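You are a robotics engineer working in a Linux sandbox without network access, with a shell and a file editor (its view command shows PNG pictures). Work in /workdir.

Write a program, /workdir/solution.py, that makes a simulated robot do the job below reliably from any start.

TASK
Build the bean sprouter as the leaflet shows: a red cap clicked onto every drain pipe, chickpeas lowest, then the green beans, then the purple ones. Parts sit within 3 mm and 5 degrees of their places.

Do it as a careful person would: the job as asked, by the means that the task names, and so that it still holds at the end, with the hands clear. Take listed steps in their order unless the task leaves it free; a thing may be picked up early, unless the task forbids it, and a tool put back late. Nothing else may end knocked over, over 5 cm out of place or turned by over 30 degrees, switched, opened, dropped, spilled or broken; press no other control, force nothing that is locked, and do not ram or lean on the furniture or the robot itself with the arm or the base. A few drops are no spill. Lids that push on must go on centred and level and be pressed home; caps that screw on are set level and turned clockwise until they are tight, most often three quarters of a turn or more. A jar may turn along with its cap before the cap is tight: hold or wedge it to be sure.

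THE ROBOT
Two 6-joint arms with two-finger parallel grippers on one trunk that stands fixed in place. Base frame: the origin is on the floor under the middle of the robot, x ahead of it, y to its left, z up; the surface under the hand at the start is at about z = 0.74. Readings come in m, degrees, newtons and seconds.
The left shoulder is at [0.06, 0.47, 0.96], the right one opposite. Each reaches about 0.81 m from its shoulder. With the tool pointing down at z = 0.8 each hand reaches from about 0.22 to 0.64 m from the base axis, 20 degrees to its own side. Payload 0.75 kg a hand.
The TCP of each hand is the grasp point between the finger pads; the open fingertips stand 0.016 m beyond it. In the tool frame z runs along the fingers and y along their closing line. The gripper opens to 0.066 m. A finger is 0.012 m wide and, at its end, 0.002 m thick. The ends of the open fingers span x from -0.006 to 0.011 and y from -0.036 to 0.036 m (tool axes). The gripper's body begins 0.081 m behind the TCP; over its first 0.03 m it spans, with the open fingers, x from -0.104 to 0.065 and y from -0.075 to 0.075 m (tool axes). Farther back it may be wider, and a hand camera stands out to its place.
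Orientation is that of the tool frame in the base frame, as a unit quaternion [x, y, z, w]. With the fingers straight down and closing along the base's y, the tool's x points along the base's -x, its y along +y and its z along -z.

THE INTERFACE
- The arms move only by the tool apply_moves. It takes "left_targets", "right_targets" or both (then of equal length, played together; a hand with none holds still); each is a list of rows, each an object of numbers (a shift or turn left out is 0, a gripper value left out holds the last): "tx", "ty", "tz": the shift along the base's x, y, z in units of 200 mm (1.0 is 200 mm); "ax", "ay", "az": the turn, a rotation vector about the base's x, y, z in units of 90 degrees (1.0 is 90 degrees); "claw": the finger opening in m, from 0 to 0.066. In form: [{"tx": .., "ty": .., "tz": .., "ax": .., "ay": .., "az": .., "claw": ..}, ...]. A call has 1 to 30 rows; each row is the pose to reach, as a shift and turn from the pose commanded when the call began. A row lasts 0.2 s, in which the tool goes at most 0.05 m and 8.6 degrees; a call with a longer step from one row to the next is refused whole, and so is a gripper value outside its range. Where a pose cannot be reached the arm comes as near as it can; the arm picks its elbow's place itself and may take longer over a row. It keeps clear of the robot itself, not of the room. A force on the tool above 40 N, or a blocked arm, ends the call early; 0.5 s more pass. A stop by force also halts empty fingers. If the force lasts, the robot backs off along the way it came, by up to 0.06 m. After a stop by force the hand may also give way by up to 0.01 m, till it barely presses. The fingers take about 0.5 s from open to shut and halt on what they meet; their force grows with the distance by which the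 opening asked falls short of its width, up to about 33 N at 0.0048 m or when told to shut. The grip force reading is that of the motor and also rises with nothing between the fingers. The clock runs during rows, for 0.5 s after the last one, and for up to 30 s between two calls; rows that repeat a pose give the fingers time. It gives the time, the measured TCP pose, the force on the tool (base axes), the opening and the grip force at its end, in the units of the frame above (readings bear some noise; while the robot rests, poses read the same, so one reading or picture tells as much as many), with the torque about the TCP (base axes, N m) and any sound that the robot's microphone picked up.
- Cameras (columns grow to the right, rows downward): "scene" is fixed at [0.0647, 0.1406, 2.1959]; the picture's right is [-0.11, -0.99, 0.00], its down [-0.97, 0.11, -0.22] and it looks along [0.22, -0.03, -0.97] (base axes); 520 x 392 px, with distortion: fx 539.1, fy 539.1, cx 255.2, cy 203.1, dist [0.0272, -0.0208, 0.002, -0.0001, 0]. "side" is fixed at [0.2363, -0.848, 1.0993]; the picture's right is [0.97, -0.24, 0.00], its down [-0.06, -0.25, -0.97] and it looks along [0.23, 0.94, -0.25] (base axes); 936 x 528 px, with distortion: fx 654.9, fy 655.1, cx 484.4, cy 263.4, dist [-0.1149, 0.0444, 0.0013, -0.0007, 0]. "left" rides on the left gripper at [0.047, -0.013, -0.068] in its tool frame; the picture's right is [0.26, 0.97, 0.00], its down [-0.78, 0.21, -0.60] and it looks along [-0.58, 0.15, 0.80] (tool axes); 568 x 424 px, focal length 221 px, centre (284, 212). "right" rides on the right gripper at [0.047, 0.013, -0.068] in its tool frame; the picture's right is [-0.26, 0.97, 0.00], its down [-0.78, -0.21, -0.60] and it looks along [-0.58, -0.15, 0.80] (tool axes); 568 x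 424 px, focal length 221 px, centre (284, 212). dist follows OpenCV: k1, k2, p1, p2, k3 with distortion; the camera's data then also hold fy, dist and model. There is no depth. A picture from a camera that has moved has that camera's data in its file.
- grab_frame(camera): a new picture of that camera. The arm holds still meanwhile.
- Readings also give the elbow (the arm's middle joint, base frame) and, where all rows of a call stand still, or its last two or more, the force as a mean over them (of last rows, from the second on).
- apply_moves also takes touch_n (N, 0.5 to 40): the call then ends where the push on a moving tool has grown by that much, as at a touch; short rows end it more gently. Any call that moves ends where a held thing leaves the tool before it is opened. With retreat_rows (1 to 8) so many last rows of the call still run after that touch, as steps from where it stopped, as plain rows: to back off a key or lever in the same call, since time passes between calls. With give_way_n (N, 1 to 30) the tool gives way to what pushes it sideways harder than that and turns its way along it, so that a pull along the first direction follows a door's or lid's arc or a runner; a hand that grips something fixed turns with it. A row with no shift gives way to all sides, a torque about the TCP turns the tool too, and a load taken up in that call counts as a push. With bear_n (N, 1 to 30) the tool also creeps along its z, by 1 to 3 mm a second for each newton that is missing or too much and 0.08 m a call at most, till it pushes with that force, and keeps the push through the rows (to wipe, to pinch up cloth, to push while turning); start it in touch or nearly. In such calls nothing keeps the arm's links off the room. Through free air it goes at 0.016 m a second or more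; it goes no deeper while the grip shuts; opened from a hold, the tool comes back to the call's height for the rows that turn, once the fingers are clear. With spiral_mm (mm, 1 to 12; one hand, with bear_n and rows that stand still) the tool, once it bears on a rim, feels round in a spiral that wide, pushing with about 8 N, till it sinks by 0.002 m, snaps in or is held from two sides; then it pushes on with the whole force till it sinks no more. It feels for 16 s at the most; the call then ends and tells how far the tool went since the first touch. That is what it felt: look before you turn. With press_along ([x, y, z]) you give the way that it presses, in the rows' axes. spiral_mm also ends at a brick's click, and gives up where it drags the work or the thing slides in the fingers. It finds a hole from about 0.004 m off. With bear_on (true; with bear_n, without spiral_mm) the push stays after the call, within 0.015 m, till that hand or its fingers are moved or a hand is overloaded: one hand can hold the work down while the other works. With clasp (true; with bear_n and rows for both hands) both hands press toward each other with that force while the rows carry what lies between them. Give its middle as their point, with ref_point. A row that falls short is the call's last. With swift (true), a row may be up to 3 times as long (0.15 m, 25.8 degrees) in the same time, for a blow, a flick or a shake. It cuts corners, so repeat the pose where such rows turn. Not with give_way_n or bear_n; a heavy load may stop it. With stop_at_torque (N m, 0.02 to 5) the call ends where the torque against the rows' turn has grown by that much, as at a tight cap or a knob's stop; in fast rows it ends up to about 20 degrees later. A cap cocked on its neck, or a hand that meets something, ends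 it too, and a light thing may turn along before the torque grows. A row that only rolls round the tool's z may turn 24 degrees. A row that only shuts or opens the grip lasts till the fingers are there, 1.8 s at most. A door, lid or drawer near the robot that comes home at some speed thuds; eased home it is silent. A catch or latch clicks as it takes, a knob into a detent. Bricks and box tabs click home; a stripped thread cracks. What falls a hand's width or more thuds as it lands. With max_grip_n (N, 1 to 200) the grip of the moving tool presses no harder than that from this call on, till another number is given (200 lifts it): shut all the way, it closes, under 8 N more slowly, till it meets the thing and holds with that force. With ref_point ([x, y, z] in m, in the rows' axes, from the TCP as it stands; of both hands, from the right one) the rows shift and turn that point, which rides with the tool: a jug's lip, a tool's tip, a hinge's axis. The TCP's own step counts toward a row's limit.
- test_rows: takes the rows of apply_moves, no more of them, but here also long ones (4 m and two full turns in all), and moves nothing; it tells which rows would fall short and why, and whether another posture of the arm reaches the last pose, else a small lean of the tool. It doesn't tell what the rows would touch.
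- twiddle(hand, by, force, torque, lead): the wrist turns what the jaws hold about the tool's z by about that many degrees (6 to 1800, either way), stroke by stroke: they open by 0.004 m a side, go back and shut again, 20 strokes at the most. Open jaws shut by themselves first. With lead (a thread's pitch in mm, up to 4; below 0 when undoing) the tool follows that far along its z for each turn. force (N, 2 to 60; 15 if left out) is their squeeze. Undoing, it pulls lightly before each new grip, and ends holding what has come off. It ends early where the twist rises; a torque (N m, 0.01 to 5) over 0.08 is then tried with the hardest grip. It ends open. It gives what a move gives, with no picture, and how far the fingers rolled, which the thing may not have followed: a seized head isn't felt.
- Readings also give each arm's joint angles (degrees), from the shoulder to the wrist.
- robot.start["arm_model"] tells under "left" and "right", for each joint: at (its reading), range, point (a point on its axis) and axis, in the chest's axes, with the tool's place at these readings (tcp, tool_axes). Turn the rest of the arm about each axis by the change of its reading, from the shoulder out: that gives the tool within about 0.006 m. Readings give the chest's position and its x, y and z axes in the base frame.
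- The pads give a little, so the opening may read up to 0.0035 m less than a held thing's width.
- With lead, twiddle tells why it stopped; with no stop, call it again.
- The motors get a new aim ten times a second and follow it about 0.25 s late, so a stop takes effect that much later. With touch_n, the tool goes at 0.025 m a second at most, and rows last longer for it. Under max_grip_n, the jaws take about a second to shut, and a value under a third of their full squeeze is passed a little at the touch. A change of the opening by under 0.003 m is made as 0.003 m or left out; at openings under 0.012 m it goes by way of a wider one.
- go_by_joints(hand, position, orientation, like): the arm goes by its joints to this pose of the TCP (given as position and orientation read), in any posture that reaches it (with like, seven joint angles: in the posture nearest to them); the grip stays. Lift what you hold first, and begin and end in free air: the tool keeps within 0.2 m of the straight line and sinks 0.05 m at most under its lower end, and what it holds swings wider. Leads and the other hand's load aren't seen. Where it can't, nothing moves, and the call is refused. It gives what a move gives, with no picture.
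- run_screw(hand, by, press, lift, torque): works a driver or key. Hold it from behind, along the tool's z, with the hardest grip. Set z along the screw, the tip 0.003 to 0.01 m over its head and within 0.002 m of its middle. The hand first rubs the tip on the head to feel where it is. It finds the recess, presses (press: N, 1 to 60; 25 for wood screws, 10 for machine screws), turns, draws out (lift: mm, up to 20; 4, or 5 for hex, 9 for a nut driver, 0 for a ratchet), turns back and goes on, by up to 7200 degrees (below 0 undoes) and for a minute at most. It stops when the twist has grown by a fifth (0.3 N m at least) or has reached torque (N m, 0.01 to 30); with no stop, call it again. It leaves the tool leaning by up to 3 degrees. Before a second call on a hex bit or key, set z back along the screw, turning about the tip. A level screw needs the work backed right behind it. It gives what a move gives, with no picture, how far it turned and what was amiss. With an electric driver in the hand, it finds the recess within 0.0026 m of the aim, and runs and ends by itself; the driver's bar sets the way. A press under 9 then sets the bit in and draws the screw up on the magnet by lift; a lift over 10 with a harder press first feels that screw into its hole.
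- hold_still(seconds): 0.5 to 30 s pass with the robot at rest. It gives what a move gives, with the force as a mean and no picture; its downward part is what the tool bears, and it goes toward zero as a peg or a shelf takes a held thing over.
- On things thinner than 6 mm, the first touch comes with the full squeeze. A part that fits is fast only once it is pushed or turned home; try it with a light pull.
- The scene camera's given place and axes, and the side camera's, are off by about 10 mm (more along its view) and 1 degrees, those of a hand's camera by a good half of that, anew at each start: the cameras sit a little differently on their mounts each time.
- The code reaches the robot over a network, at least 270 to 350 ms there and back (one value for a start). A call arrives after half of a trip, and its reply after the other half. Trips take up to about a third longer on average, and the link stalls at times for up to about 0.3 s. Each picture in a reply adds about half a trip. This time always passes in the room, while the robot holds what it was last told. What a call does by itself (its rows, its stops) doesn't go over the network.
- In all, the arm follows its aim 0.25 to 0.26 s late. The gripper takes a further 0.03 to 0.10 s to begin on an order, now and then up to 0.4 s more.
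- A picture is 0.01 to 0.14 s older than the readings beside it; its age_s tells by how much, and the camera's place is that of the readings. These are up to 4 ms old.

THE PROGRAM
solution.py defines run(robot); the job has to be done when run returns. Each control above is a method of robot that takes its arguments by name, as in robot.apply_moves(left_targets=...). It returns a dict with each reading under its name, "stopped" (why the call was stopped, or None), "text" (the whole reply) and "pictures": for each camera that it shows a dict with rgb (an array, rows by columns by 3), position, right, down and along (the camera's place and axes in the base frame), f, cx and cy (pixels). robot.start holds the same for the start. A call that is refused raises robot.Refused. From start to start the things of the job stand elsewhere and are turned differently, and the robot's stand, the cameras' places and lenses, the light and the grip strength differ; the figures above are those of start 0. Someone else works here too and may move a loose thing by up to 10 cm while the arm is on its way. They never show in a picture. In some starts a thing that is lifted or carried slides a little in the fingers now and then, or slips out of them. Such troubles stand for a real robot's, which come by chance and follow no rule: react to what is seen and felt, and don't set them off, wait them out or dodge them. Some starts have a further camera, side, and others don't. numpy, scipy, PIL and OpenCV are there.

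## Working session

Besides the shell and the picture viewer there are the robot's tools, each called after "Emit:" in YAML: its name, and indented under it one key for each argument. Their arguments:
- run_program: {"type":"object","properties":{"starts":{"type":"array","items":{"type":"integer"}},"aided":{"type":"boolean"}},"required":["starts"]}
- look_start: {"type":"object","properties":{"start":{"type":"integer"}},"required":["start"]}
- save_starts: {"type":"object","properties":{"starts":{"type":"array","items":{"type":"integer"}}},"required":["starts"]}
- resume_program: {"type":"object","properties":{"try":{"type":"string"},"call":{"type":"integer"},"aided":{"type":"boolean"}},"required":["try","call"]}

Start 0 reads:
t: 0.0
left_position: [0.364, 0.2069, 1.0335]
left_orientation: [0.001, 1.0, 0.004, -0.003]
left_force: [0.3, -0.2, 0.0]
left_moment: [0.04, 0.0, 0.01]
left_gripper_width: 0.0661
left_gripper_force: 0.1
left_joint angles: [40.9, 8.8, 0.0, 84.0, 0.0, 88.0, 40.8]
left_elbow: [0.1389, 0.402, 1.2471]
right_position: [0.3415, -0.0919, 1.0183]
right_orientation: [-0.001, 1.0, -0.006, -0.004]
right_force: [-0.7, 0.4, 0.0]
right_moment: [-0.01, 0.02, -0.01]
right_gripper_width: 0.0661
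right_gripper_force: 0.1
right_joint angles: [53.3, 23.5, 0.0, 65.2, 0.0, 92.1, 53.2]
right_elbow: [0.1639, -0.33, 1.211]
chest position: [0.0001, -0.0002, 0.9602]
chest axes: [[1.0, -0.0002, 0.0], [0.0002, 1.0, 0.0], [0.0, 0.0, 1.0]]
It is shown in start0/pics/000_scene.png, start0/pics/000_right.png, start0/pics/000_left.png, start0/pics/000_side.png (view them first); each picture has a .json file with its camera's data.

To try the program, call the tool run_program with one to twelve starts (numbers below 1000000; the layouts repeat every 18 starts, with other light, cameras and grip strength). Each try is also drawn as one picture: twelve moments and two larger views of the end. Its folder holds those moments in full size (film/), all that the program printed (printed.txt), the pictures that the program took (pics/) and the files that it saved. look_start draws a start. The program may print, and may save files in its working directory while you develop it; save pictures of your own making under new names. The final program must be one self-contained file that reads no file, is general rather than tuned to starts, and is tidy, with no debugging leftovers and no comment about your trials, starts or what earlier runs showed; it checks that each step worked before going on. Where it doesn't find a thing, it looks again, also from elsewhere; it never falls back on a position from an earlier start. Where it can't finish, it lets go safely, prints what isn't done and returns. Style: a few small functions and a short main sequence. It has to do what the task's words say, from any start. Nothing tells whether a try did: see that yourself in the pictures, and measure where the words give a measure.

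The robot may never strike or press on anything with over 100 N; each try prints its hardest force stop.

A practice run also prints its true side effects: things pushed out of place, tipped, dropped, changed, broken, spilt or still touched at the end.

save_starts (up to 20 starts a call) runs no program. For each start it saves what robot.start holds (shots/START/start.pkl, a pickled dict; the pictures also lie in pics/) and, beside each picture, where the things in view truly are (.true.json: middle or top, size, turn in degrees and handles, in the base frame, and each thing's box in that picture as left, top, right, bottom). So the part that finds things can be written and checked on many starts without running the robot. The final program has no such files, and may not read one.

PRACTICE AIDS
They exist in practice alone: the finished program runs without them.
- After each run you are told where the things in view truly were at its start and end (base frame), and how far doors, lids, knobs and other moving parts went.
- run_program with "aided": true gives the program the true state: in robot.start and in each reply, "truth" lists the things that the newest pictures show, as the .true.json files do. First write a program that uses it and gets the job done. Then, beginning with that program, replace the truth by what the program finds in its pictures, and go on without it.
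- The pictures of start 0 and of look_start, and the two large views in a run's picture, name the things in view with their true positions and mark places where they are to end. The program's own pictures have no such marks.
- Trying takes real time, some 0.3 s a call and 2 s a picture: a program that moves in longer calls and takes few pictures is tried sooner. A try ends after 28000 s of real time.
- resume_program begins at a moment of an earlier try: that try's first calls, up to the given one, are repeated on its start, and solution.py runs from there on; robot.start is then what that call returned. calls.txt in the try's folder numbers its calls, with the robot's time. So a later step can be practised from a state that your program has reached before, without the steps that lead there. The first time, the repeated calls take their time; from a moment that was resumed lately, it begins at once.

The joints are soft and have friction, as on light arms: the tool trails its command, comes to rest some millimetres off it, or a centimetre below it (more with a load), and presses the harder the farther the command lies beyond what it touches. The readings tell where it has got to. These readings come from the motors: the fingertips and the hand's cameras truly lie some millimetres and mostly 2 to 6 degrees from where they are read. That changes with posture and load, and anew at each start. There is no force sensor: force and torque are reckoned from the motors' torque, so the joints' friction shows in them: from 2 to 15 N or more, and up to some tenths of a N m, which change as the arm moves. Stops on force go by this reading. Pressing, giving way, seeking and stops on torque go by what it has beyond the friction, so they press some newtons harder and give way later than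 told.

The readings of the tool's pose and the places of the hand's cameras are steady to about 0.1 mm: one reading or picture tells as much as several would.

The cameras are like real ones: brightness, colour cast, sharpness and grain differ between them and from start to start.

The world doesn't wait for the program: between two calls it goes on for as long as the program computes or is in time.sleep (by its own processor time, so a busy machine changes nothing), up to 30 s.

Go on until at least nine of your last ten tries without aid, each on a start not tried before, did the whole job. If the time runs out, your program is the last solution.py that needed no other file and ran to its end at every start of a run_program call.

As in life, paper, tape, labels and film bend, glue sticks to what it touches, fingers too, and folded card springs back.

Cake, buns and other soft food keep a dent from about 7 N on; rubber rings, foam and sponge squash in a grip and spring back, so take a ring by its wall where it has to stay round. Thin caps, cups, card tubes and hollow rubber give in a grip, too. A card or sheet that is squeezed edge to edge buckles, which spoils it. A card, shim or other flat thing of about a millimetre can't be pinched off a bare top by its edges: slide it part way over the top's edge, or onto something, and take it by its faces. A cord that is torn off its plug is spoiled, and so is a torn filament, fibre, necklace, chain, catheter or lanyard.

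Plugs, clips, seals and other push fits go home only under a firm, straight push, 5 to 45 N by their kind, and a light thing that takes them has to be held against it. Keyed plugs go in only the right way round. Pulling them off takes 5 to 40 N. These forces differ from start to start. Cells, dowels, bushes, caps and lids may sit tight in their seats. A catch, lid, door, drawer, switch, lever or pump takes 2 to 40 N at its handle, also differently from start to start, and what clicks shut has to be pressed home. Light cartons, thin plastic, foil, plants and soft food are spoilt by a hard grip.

```bash
cd /workdir && ls -laR . | head -50 && for f in start0/pics/*.json; do echo $f; cat $f; echo; done; nproc; free -g; python3 -c "import cv2, scipy, numpy; print(cv2.__version__, scipy.__version__, numpy.__version__)"
```

```text
.:
total 16
drwxr-xr-x  4 agent agent 4096 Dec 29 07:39 .
drwxr-xr-x 22 root  root  4096 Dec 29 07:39 ..
drwxr-xr-x  2 agent agent 4096 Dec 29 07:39 pics
drwxr-xr-x  3 agent agent 4096 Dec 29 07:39 start0

./pics:
total 8
drwxr-xr-x 2 agent agent 4096 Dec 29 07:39 .
drwxr-xr-x 4 agent agent 4096 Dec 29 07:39 ..

./start0:
total 12
drwxr-xr-x 3 agent agent 4096 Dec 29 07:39 .
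drwxr-xr-x 4 agent agent 4096 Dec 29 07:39 ..
drwxr-xr-x 2 agent agent 4096 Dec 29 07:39 pics

./start0/pics:
total 1564
drwxr-xr-x 2 agent agent   4096 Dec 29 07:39 .
drwxr-xr-x 3 agent agent   4096 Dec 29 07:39 ..
-rw-r--r-- 1 agent agent    195 Jan  1  1970 000_left.json
-rw-r--r-- 1 agent agent 353194 Jan  1  1970 000_left.png
-rw-r--r-- 1 agent agent    200 Jan  1  1970 000_right.json
-rw-r--r-- 1 agent agent 330121 Jan  1  1970 000_right.png
-rw-r--r-- 1 agent agent    276 Jan  1  1970 000_scene.json
-rw-r--r-- 1 agent agent 289621 Jan  1  1970 000_scene.png
-rw-r--r-- 1 agent agent    276 Jan  1  1970 000_side.json
-rw-r--r-- 1 agent agent 595836 Jan  1  1970 000_side.png
start0/pics/000_left.json
{"position": [0.3165, 0.195, 1.1015], "right": [-0.2543, 0.9671, 0.0097], "down": [0.7804, 0.1993, 0.5926], "along": [0.5711, 0.1582, -0.8055], "f": 220.9, "cx": 284.0, "cy": 212.0, "age_s": 0.1}
start0/pics/000_right.json
{"position": [0.2935, -0.0795, 1.0869], "right": [0.2543, 0.967, -0.0133], "down": [0.7805, -0.1971, 0.5932], "along": [0.5711, -0.1612, -0.8049], "f": 220.9, "cx": 284.0, "cy": 212.0, "age_s": 0.103}
start0/pics/000_scene.json
{"position": [0.0647, 0.1406, 2.1959], "right": [-0.114, -0.9935, 0.0], "down": [-0.9685, 0.1111, -0.2229], "along": [0.2214, -0.0254, -0.9748], "f": 539.1, "cx": 255.2, "cy": 203.1, "fy": 539.1, "dist": [0.0272, -0.0208, 0.002, -0.0001, 0], "model": "radial", "age_s": 0.104}
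start0/pics/000_side.json
{"position": [0.2363, -0.848, 1.0993], "right": [0.9701, -0.2427, 0.0], "down": [-0.0614, -0.2454, -0.9675], "along": [0.2348, 0.9385, -0.253], "f": 654.9, "cx": 484.4, "cy": 263.4, "fy": 655.1, "dist": [-0.1149, 0.0444, 0.0013, -0.0007, 0], "model": "radial", "age_s": 0.098}
2
               total        used        free      shared  buff/cache   available
Mem:               3           0           3           0           0           3
Swap:              0           0           0
4.12.0 1.16.1 2.3.5
```

View /workdir/start0/pics/000_scene.png

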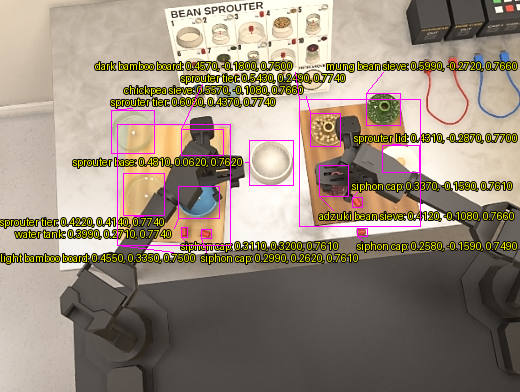

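View /workdir/start0/pics/000_side.png

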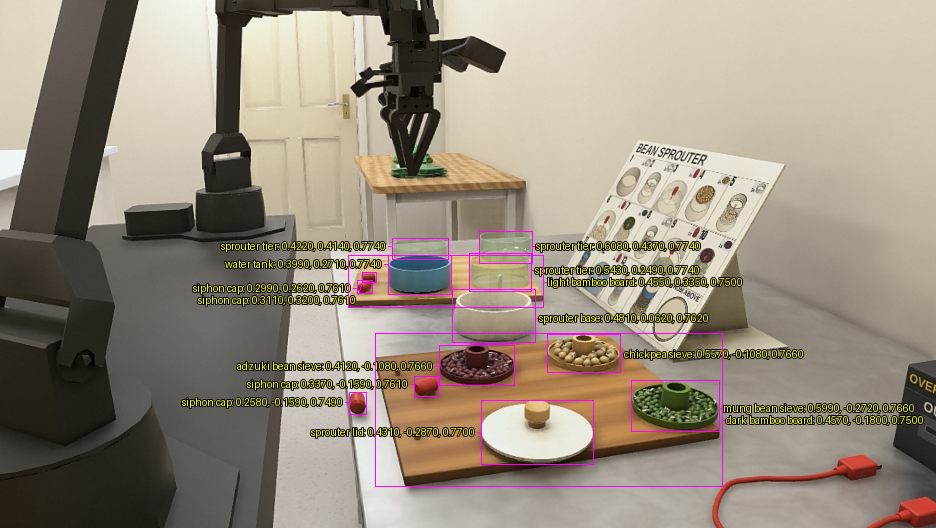

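View /workdir/start0/pics/000_left.png

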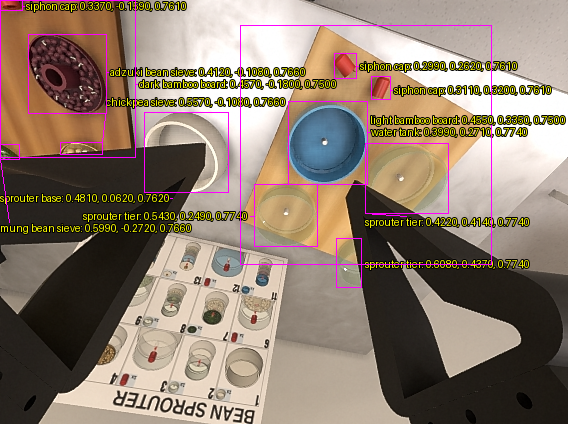

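View /workdir/start0/pics/000_right.png

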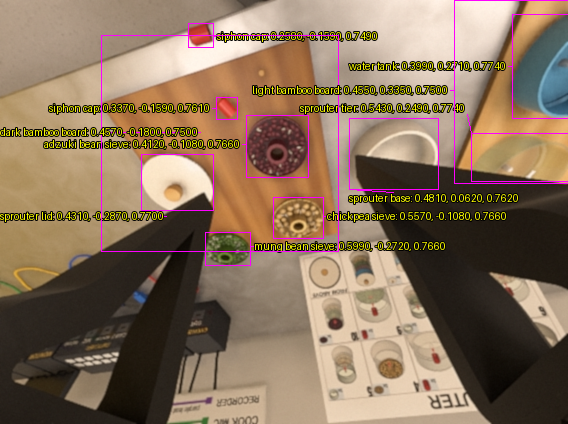

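Emit:
save_starts:
  starts: [0,1,2,3,4,5,6,7,8,9,10,11,12,13,14,15,16,17]

```text
shots/0: start.pkl, pics/000_scene.true.json, pics/000_right.true.json, pics/000_left.true.json, pics/000_side.true.json
shots/1: start.pkl, pics/000_scene.true.json, pics/000_right.true.json, pics/000_left.true.json, pics/000_side.true.json
shots/2: start.pkl, pics/000_scene.true.json, pics/000_right.true.json, pics/000_left.true.json, pics/000_side.true.json
shots/3: start.pkl, pics/000_scene.true.json, pics/000_right.true.json, pics/000_left.true.json, pics/000_side.true.json
shots/4: start.pkl, pics/000_scene.true.json, pics/000_right.true.json, pics/000_left.true.json, pics/000_side.true.json
shots/5: start.pkl, pics/000_scene.true.json, pics/000_right.true.json, pics/000_left.true.json, pics/000_side.true.json
shots/6: start.pkl, pics/000_scene.true.json, pics/000_right.true.json, pics/000_left.true.json, pics/000_side.true.json
shots/7: start.pkl, pics/000_scene.true.json, pics/000_right.true.json, pics/000_left.true.json, pics/000_side.true.json
shots/8: start.pkl, pics/000_scene.true.json, pics/000_right.true.json, pics/000_left.true.json, pics/000_side.true.json
shots/9: start.pkl, pics/000_scene.true.json, pics/000_right.true.json, pics/000_left.true.json, pics/000_side.true.json
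shots/10: start.pkl, pics/000_scene.true.json, pics/000_right.true.json, pics/000_left.true.json, pics/000_side.true.json
shots/11: start.pkl, pics/000_scene.true.json, pics/000_right.true.json, pics/000_left.true.json, pics/000_side.true.json
shots/12: start.pkl, pics/000_scene.true.json, pics/000_right.true.json, pics/000_left.true.json, pics/000_side.true.json
shots/13: start.pkl, pics/000_scene.true.json, pics/000_right.true.json, pics/000_left.true.json, pics/000_side.true.json
shots/14: start.pkl, pics/000_scene.true.json, pics/000_right.true.json, pics/000_left.true.json, pics/000_side.true.json
shots/15: start.pkl, pics/000_scene.true.json, pics/000_right.true.json, pics/000_left.true.json, pics/000_side.true.json
shots/16: start.pkl, pics/000_scene.true.json, pics/000_right.true.json, pics/000_left.true.json, pics/000_side.true.json
shots/17: start.pkl, pics/000_scene.true.json, pics/000_right.true.json, pics/000_left.true.json, pics/000_side.true.json
```

```bash
cd /workdir && ls -R shots/0 shots/1 && cat shots/0/pics/000_scene.true.json && python3 -c "
import pickle
s=pickle.load(open('shots/0/start.pkl','rb'))
for k,v in s.items():
    if k=='pictures':
        for c,p in v.items():
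            print(c,{a:(b.shape if a=='rgb' else b) for a,b in p.items()})
    else: print(k,':',v)
"
```

```text
shots/0:
pics
start.pkl

shots/0/pics:
000_left.json
000_left.png
000_left.true.json
000_right.json
000_right.png
000_right.true.json
000_scene.json
000_scene.png
000_scene.true.json
000_side.json
000_side.png
000_side.true.json

shots/1:
pics
start.pkl

shots/1/pics:
000_left.json
000_left.png
000_left.true.json
000_right.json
000_right.png
000_right.true.json
000_scene.json
000_scene.png
000_scene.true.json
000_side.json
000_side.png
000_side.true.json
{"time_s": 0.0, "things": [{"name": "sprouter base", "centre": [0.481, 0.062, 0.762], "size": [0.124, 0.124, 0.045], "yaw": -106.0, "tilt": 0, "foot_top_z": [0.74, 0.785], "box": [249, 140, 293, 185]}, {"name": "sprouter tier", "centre": [0.608, 0.437, 0.774], "size": [0.112, 0.112, 0.044], "yaw": -146.0, "tilt": 0, "foot_top_z": [0.752, 0.796], "box": [111, 110, 154, 153]}, {"name": "chickpea sieve", "centre": [0.557, -0.108, 0.766], "size": [0.095, 0.095, 0.028], "yaw": -90.0, "tilt": 0, "foot_top_z": [0.752, 0.78], "box": [310, 113, 340, 146]}, {"name": "sprouter tier", "centre": [0.543, 0.249, 0.774], "size": [0.112, 0.112, 0.044], "yaw": -99.0, "tilt": 0, "foot_top_z": [0.752, 0.796], "box": [181, 129, 223, 155]}, {"name": "mung bean sieve", "centre": [0.599, -0.272, 0.766], "size": [0.095, 0.095, 0.028], "yaw": -14.0, "tilt": 0, "foot_top_z": [0.752, 0.78], "box": [366, 93, 400, 125]}, {"name": "sprouter tier", "centre": [0.422, 0.414, 0.774], "size": [0.112, 0.112, 0.044], "yaw": -99.0, "tilt": 0, "foot_top_z": [0.752, 0.796], "box": [123, 173, 164, 215]}, {"name": "adzuki bean sieve", "centre": [0.412, -0.108, 0.766], "size": [0.095, 0.095, 0.028], "yaw": -90.0, "tilt": 0, "foot_top_z": [0.752, 0.78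], "box": [319, 165, 348, 196]}, {"name": "water tank", "centre": [0.399, 0.271, 0.774], "size": [0.112, 0.112, 0.044], "yaw": -99.0, "tilt": 0, "foot_top_z": [0.752, 0.796], "box": [178, 186, 219, 218]}, {"name": "sprouter lid", "centre": [0.431, -0.287, 0.77], "size": [0.114, 0.114, 0.036], "yaw": -4.0, "tilt": 0, "foot_top_z": [0.752, 0.788], "box": [382, 145, 419, 172]}, {"name": "siphon cap", "centre": [0.311, 0.32, 0.761], "size": [0.018, 0.018, 0.024], "yaw": -179.0, "tilt": 90, "foot_top_z": [0.752, 0.77], "box": [181, 227, 187, 237]}, {"name": "siphon cap", "centre": [0.299, 0.262, 0.761], "size": [0.018, 0.018, 0.024], "yaw": -117.0, "tilt": 90, "foot_top_z": [0.752, 0.77], "box": [201, 229, 211, 238]}, {"name": "siphon cap", "centre": [0.337, -0.159, 0.761], "size": [0.018, 0.018, 0.024], "yaw": -139.0, "tilt": 90, "foot_top_z": [0.752, 0.77], "box": [352, 197, 362, 207]}, {"name": "siphon cap", "centre": [0.258, -0.159, 0.749], "size": [0.018, 0.018, 0.024], "yaw": 179.0, "tilt": 89, "foot_top_z": [0.736, 0.761], "box": [357, 228, 367, 236]}, {"name": "dark bamboo board", "centre": [0.457, -0.18, 0.75], "size": [0.29, 0.335, 0.02], "yaw": -90.0, "tilt": 0, "foot_top_z": [0.74, 0.76], "box": [299, 99, 420, 226]}, {"name": "light bamboo board", "centre": [0.455, 0.335, 0.75], "size": [0.29, 0.335, 0.02], "yaw": -99.0, "tilt": 0, "foot_top_z": [0.74, 0.76], "box": [117, 124, 230, 245]}]}stopped : None
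text : t: 0.0
left_position: [0.364, 0.2069, 1.0335]
left_orientation: [0.001, 1.0, 0.004, -0.003]
left_force: [0.3, -0.2, 0.0]
left_moment: [0.04, 0.0, 0.01]
left_gripper_width: 0.0661
left_gripper_force: 0.1
left_joint angles: [40.9, 8.8, 0.0, 84.0, 0.0, 88.0, 40.8]
left_elbow: [0.1389, 0.402, 1.2471]
right_position: [0.3415, -0.0919, 1.0183]
right_orientation: [-0.001, 1.0, -0.006, -0.004]
right_force: [-0.7, 0.4, 0.0]
right_moment: [-0.01, 0.02, -0.01]
right_gripper_width: 0.0661
right_gripper_force: 0.1
right_joint angles: [53.3, 23.5, 0.0, 65.2, 0.0, 92.1, 53.2]
right_elbow: [0.1639, -0.33, 1.211]
chest position: [0.0001, -0.0002, 0.9602]
chest axes: [[1.0, -0.0002, 0.0], [0.0002, 1.0, 0.0], [0.0, 0.0, 1.0]]
t : 0.0
left_position : [0.364, 0.2069, 1.0335]
left_orientation : [0.001, 1.0, 0.004, -0.003]
left_force : [0.3, -0.2, 0.0]
left_moment : [0.04, 0.0, 0.01]
left_gripper_width : 0.0661
left_gripper_force : 0.1
left_joint angles : [40.9, 8.8, 0.0, 84.0, 0.0, 88.0, 40.8]
left_elbow : [0.1389, 0.402, 1.2471]
right_position : [0.3415, -0.0919, 1.0183]
right_orientation : [-0.001, 1.0, -0.006, -0.004]
right_force : [-0.7, 0.4, 0.0]
right_moment : [-0.01, 0.02, -0.01]
right_gripper_width : 0.0661
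right_gripper_force : 0.1
right_joint angles : [53.3, 23.5, 0.0, 65.2, 0.0, 92.1, 53.2]
right_elbow : [0.1639, -0.33, 1.211]
chest position : [0.0001, -0.0002, 0.9602]
chest axes : [[1.0, -0.0002, 0.0], [0.0002, 1.0, 0.0], [0.0, 0.0, 1.0]]
scene {'position': array([0.0647, 0.1406, 2.1959]), 'right': array([-0.114 , -0.9935,  0.    ]), 'down': array([-0.9685,  0.1111, -0.2229]), 'along': array([ 0.2214, -0.0254, -0.9748]), 'f': 539.1, 'cx': 255.2, 'cy': 203.1, 'fy': 539.1, 'dist': array([ 0.0272, -0.0208,  0.002 , -0.0001,  0.    ]), 'model': 'radial', 'age_s': 0.104, 'rgb': (392, 520, 3)}
right {'position': array([ 0.2935, -0.0795,  1.0869]), 'right': array([ 0.2543,  0.967 , -0.0133]), 'down': array([ 0.7805, -0.1971,  0.5932]), 'along': array([ 0.5711, -0.1612, -0.8049]), 'f': 220.9, 'cx': 284.0, 'cy': 212.0, 'age_s': 0.103, 'rgb': (424, 568, 3)}
left {'position': array([0.3165, 0.195 , 1.1015]), 'right': array([-0.2543,  0.9671,  0.0097]), 'down': array([0.7804, 0.1993, 0.5926]), 'along': array([ 0.5711,  0.1582, -0.8055]), 'f': 220.9, 'cx': 284.0, 'cy': 212.0, 'age_s': 0.1, 'rgb': (424, 568, 3)}
side {'position': array([ 0.2363, -0.848 ,  1.0993]), 'right': array([ 0.9701, -0.2427,  0.    ]), 'down': array([-0.0614, -0.2454, -0.9675]), 'along': array([ 0.2348,  0.9385, -0.253 ]), 'f': 654.9, 'cx': 484.4, 'cy': 263.4, 'fy': 655.1, 'dist': array([-0.1149,  0.0444,  0.0013, -0.0007,  0.    ]), 'model': 'radial', 'age_s': 0.098, 'rgb': (528, 936, 3)}
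arm_model : {'left': {'at': [40.91, 8.76, 0.0, 83.95, -0.03, 87.97, 40.77], 'range': [[-175.0, 175.0], [-104.0, 70.0], [0.0, 0.0], [2.0, 178.0], [-175.0, 175.0], [-105.0, 126.0], [-175.0, 175.0]], 'point': [[0.06, 0.47, -0.048], [0.06, 0.47, 0.0], [0.06, 0.47, 0.0], [0.139, 0.4015, 0.2874], [0.29, 0.2707, 0.278], [0.3655, 0.2053, 0.2733], [0.3646, 0.2062, 0.1685]], 'axis': [[0.0, 0.0, -1.0], [0.6548, 0.7558, 0.0], [0.0, 0.0, 0.0], [0.6548, 0.7558, 0.0], [-0.7549, 0.6541, 0.0473], [0.6549, 0.7557, 0.0005], [0.0086, -0.0082, 0.9999]], 'slides': [False, False, False, False, False, False, False], 'tcp': [0.3638, 0.2069, 0.0735], 'tool_axes': [[-1.0, 0.0016, 0.0078], [0.0017, 1.0, 0.0081], [-0.0078, 0.0082, -0.9999]]}, 'right': {'at': [53.32, 23.53, 0.0, 65.18, 0.01, 92.14, 53.18], 'range': [[-175.0, 175.0], [-104.0, 70.0], [0.0, 0.0], [2.0, 178.0], [-175.0, 175.0], [-105.0, 126.0], [-175.0, 175.0]], 'point': [[0.06, -0.47, -0.0481], [0.06, -0.47, 0.0], [0.06, -0.47, 0.0], [0.1641, -0.3302, 0.2513], [0.2836, -0.1698, 0.2558], [0.3433, -0.0896, 0.258], [0.3423, -0.0908, 0.1533]], 'axis': [[0.0, 0.0, 1.0], [-0.802, 0.5973, 0.0], [0.0, 0.0, 0.0], [-0.802, 0.5973, 0.0], [0.5971, 0.8018, 0.0225], [-0.802, 0.5973, 0.0001], [-0.009, -0.0119, -0.9999]], 'slides': [False, False, False, False, False, False, False], 'tcp': [0.3416, -0.092, 0.0583], 'tool_axes': [[-1.0, -0.0018, 0.0082], [-0.0019, 0.9999, -0.0119], [-0.0082, -0.0119, -0.9999]]}}
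```

```bash
cd /workdir && mkdir -p v && python3 -c "
import pickle,cv2,numpy as np,json
ims=[]
for i in range(18):
    s=pickle.load(open(f'shots/{i}/start.pkl','rb'))
    print(i, list(k for k in s if k in ('scene','side','left','right','pictures')), s['left_position'], s['right_position'], s['scene']['position'], s['scene']['rgb'].shape, s['left']['rgb'].shape, s['left']['f'],s['right']['f'], s['chest position'], s['arm_model']['left']['point'][1], s['arm_model']['right']['point'][1])
    im=s['scene']['rgb'][:,:,::-1].copy()
    im=cv2.resize(im,(520,392))
    cv2.putText(im,str(i),(5,25),0,0.8,(0,0,255),2)
    ims.append(im)
cv2.imwrite('v/sc0.png',np.vstack([np.hstack(ims[r*3:r*3+3]) for r in range(3)]))
cv2.imwrite('v/sc1.png',np.vstack([np.hstack(ims[9+r*3:9+r*3+3]) for r in range(3)]))
s=pickle.load(open(f'shots/0/start.pkl','rb'))
cv2.imwrite('v/leaf.png',cv2.resize(s['side']['rgb'][130:360,560:800,::-1],None,fx=4,fy=4,interpolation=cv2.INTER_CUBIC))
"
```

```text
Traceback (most recent call last):
  File "<string>", line 6, in <module>
    print(i, list(k for k in s if k in ('scene','side','left','right','pictures')), s['left_position'], s['right_position'], s['scene']['position'], s['scene']['rgb'].shape, s['left']['rgb'].shape, s['left']['f'],s['right']['f'], s['chest position'], s['arm_model']['left']['point'][1], s['arm_model']['right']['point'][1])
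                                                                                                                             ~^^^^^^^^^
KeyError: 'scene'
```

View /workdir/v/sc0.png

```text
The path /workdir/v/sc0.png does not exist. Please provide a valid path.
```

View /workdir/v/sc1.png

```text
The path /workdir/v/sc1.png does not exist. Please provide a valid path.
```

View /workdir/v/leaf.png

```text
The path /workdir/v/leaf.png does not exist. Please provide a valid path.
```

```bash
cd /workdir && mkdir -p v && python3 -c "
import pickle,cv2,numpy as np,json
ims=[]
for i in range(18):
    s=pickle.load(open(f'shots/{i}/start.pkl','rb')); P=s['pictures']
    print(i, list(P), s['left_position'], s['right_position'], P['scene']['position'],P['scene']['f'], P['scene']['rgb'].shape, P['left']['rgb'].shape, P['left']['f'],P['right']['f'], s['chest position'], s['arm_model']['left']['point'][1], s['arm_model']['right']['point'][1])
    im=P['scene']['rgb'][:,:,::-1].copy()
    im=cv2.resize(im,(520,392))
    cv2.putText(im,str(i),(5,25),0,0.8,(0,0,255),2)
    ims.append(im)
cv2.imwrite('v/sc0.png',np.vstack([np.hstack(ims[r*3:r*3+3]) for r in range(3)]))
cv2.imwrite('v/sc1.png',np.vstack([np.hstack(ims[9+r*3:9+r*3+3]) for r in range(3)]))
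s=pickle.load(open(f'shots/0/start.pkl','rb'))['pictures']
cv2.imwrite('v/leaf.png',cv2.resize(s['side']['rgb'][130:360,560:800,::-1],None,fx=4,fy=4,interpolation=cv2.INTER_CUBIC))
"
```

```text
0 ['scene', 'right', 'left', 'side'] [0.364, 0.2069, 1.0335] [0.3415, -0.0919, 1.0183] [0.0647 0.1406 2.1959] 539.1 (392, 520, 3) (424, 568, 3) 220.9 220.9 [0.0001, -0.0002, 0.9602] [0.06, 0.47, 0.0] [0.06, -0.47, 0.0]
1 ['scene', 'right', 'left', 'side'] [0.3572, 0.2185, 1.0466] [0.2765, -0.0859, 1.0753] [ 0.1941 -0.2257  1.8056] 427.8 (392, 520, 3) (424, 568, 3) 220.9 220.9 [0.0001, -0.0, 0.9597] [0.06, 0.47, 0.0] [0.06, -0.47, 0.0]
2 ['scene', 'right', 'left', 'side'] [0.4022, 0.244, 1.0158] [0.3252, -0.139, 1.0202] [-0.0901 -0.0734  2.1441] 539.1 (392, 520, 3) (424, 568, 3) 220.9 220.9 [0.0001, -0.0, 0.9599] [0.06, 0.47, 0.0] [0.06, -0.47, 0.0]
3 ['scene', 'right', 'left', 'side'] [0.3767, 0.3056, 1.0407] [0.3447, -0.0806, 1.0223] [0.6566 0.0709 1.8037] 531.9 (392, 520, 3) (424, 568, 3) 220.9 220.9 [-0.0002, 0.0, 0.96] [0.06, 0.47, 0.0] [0.06, -0.47, 0.0]
4 ['scene', 'right', 'left', 'side'] [0.2629, 0.1227, 1.071] [0.3316, -0.125, 1.0502] [0.6953 0.0959 1.8394] 493.6 (392, 520, 3) (424, 568, 3) 220.9 220.9 [0.0001, -0.0, 0.96] [0.06, 0.47, 0.0] [0.06, -0.47, 0.0]
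5 ['scene', 'right', 'left', 'side'] [0.346, 0.0759, 1.027] [0.4264, -0.3011, 1.0349] [0.6106 0.0034 1.8516] 426.8 (392, 520, 3) (424, 568, 3) 220.9 220.9 [0.0002, 0.0001, 0.9601] [0.06, 0.47, 0.0] [0.06, -0.47, 0.0]
6 ['scene', 'right', 'left', 'side'] [0.3383, 0.106, 0.9858] [0.325, -0.1405, 1.0065] [0.4521 0.089  1.8705] 394.0 (392, 520, 3) (424, 568, 3) 220.9 220.9 [0.0002, 0.0001, 0.96] [0.06, 0.47, 0.0] [0.06, -0.47, 0.0]
7 ['scene', 'right', 'left', 'side'] [0.3182, 0.1558, 1.0657] [0.2755, -0.0898, 1.0723] [0.1139 0.4839 2.0984] 539.1 (392, 520, 3) (424, 568, 3) 220.9 220.9 [0.0001, 0.0001, 0.9602] [0.06, 0.47, 0.0] [0.06, -0.47, 0.0]
8 ['scene', 'right', 'left', 'side'] [0.3737, 0.1876, 0.9822] [0.3484, -0.0606, 0.9588] [ 0.0493 -0.172   2.1375] 539.1 (392, 520, 3) (424, 568, 3) 220.9 220.9 [-0.0001, 0.0, 0.96] [0.06, 0.47, 0.0] [0.06, -0.47, 0.0]
9 ['scene', 'right', 'left', 'side'] [0.3377, 0.1073, 0.9972] [0.368, -0.1989, 0.9998] [-0.0269  0.0785  2.163 ] 539.1 (392, 520, 3) (424, 568, 3) 220.9 220.9 [-0.0001, 0.0001, 0.96] [0.06, 0.47, 0.0] [0.06, -0.47, 0.0]
10 ['scene', 'right', 'left', 'side'] [0.2806, 0.0732, 1.0574] [0.3709, -0.1914, 1.0178] [ 0.2756 -0.0929  1.8771] 439.7 (392, 520, 3) (424, 568, 3) 220.9 220.9 [-0.0, 0.0, 0.9599] [0.06, 0.47, 0.0] [0.06, -0.47, 0.0]
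11 ['scene', 'right', 'left', 'side'] [0.3571, 0.2176, 0.9961] [0.2826, -0.0661, 1.0843] [ 0.219  -0.0369  1.8219] 424.4 (392, 520, 3) (424, 568, 3) 220.9 220.9 [-0.0001, -0.0001, 0.96] [0.06, 0.47, 0.0] [0.06, -0.47, 0.0]
12 ['scene', 'right', 'left', 'side'] [0.2829, 0.0645, 1.0743] [0.2638, -0.1195, 1.0871] [ 0.6343 -0.1025  1.8602] 386.9 (392, 520, 3) (424, 568, 3) 220.9 220.9 [-0.0002, -0.0001, 0.9602] [0.06, 0.47, 0.0] [0.06, -0.47, 0.0]
13 ['scene', 'right', 'left', 'side'] [0.3098, 0.1719, 1.0623] [0.3406, -0.0953, 1.0267] [0.2016 0.2415 1.9027] 418.4 (392, 520, 3) (424, 568, 3) 220.9 220.9 [-0.0001, 0.0001, 0.9601] [0.06, 0.47, 0.0] [0.06, -0.47, 0.0]
14 ['scene', 'right', 'left', 'side'] [0.3875, 0.1572, 0.96] [0.3648, -0.2049, 1.0535] [0.1036 0.1887 1.794 ] 520.8 (392, 520, 3) (424, 568, 3) 220.9 220.9 [0.0001, 0.0, 0.9599] [0.06, 0.47, 0.0] [0.06, -0.47, 0.0]
15 ['scene', 'right', 'left', 'side'] [0.3803, 0.1735, 0.9805] [0.3292, -0.131, 1.0117] [0.2136 0.1329 1.8295] 501.4 (392, 520, 3) (424, 568, 3) 220.9 220.9 [0.0001, 0.0001, 0.9601] [0.06, 0.47, 0.0] [0.06, -0.47, 0.0]
16 ['scene', 'right', 'left', 'side'] [0.397, 0.289, 0.9895] [0.2745, -0.0933, 1.0626] [0.2057 0.0918 1.9018] 539.1 (392, 520, 3) (424, 568, 3) 220.9 220.9 [-0.0002, -0.0001, 0.96] [0.06, 0.47, 0.0] [0.06, -0.47, 0.0]
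17 ['scene', 'right', 'left', 'side'] [0.3496, 0.2289, 1.0292] [0.3474, -0.0686, 1.0301] [ 0.1204 -0.0309  1.8293] 459.7 (392, 520, 3) (424, 568, 3) 220.9 220.9 [-0.0001, 0.0002, 0.9601] [0.06, 0.47, 0.0] [0.06, -0.47, 0.0]
```

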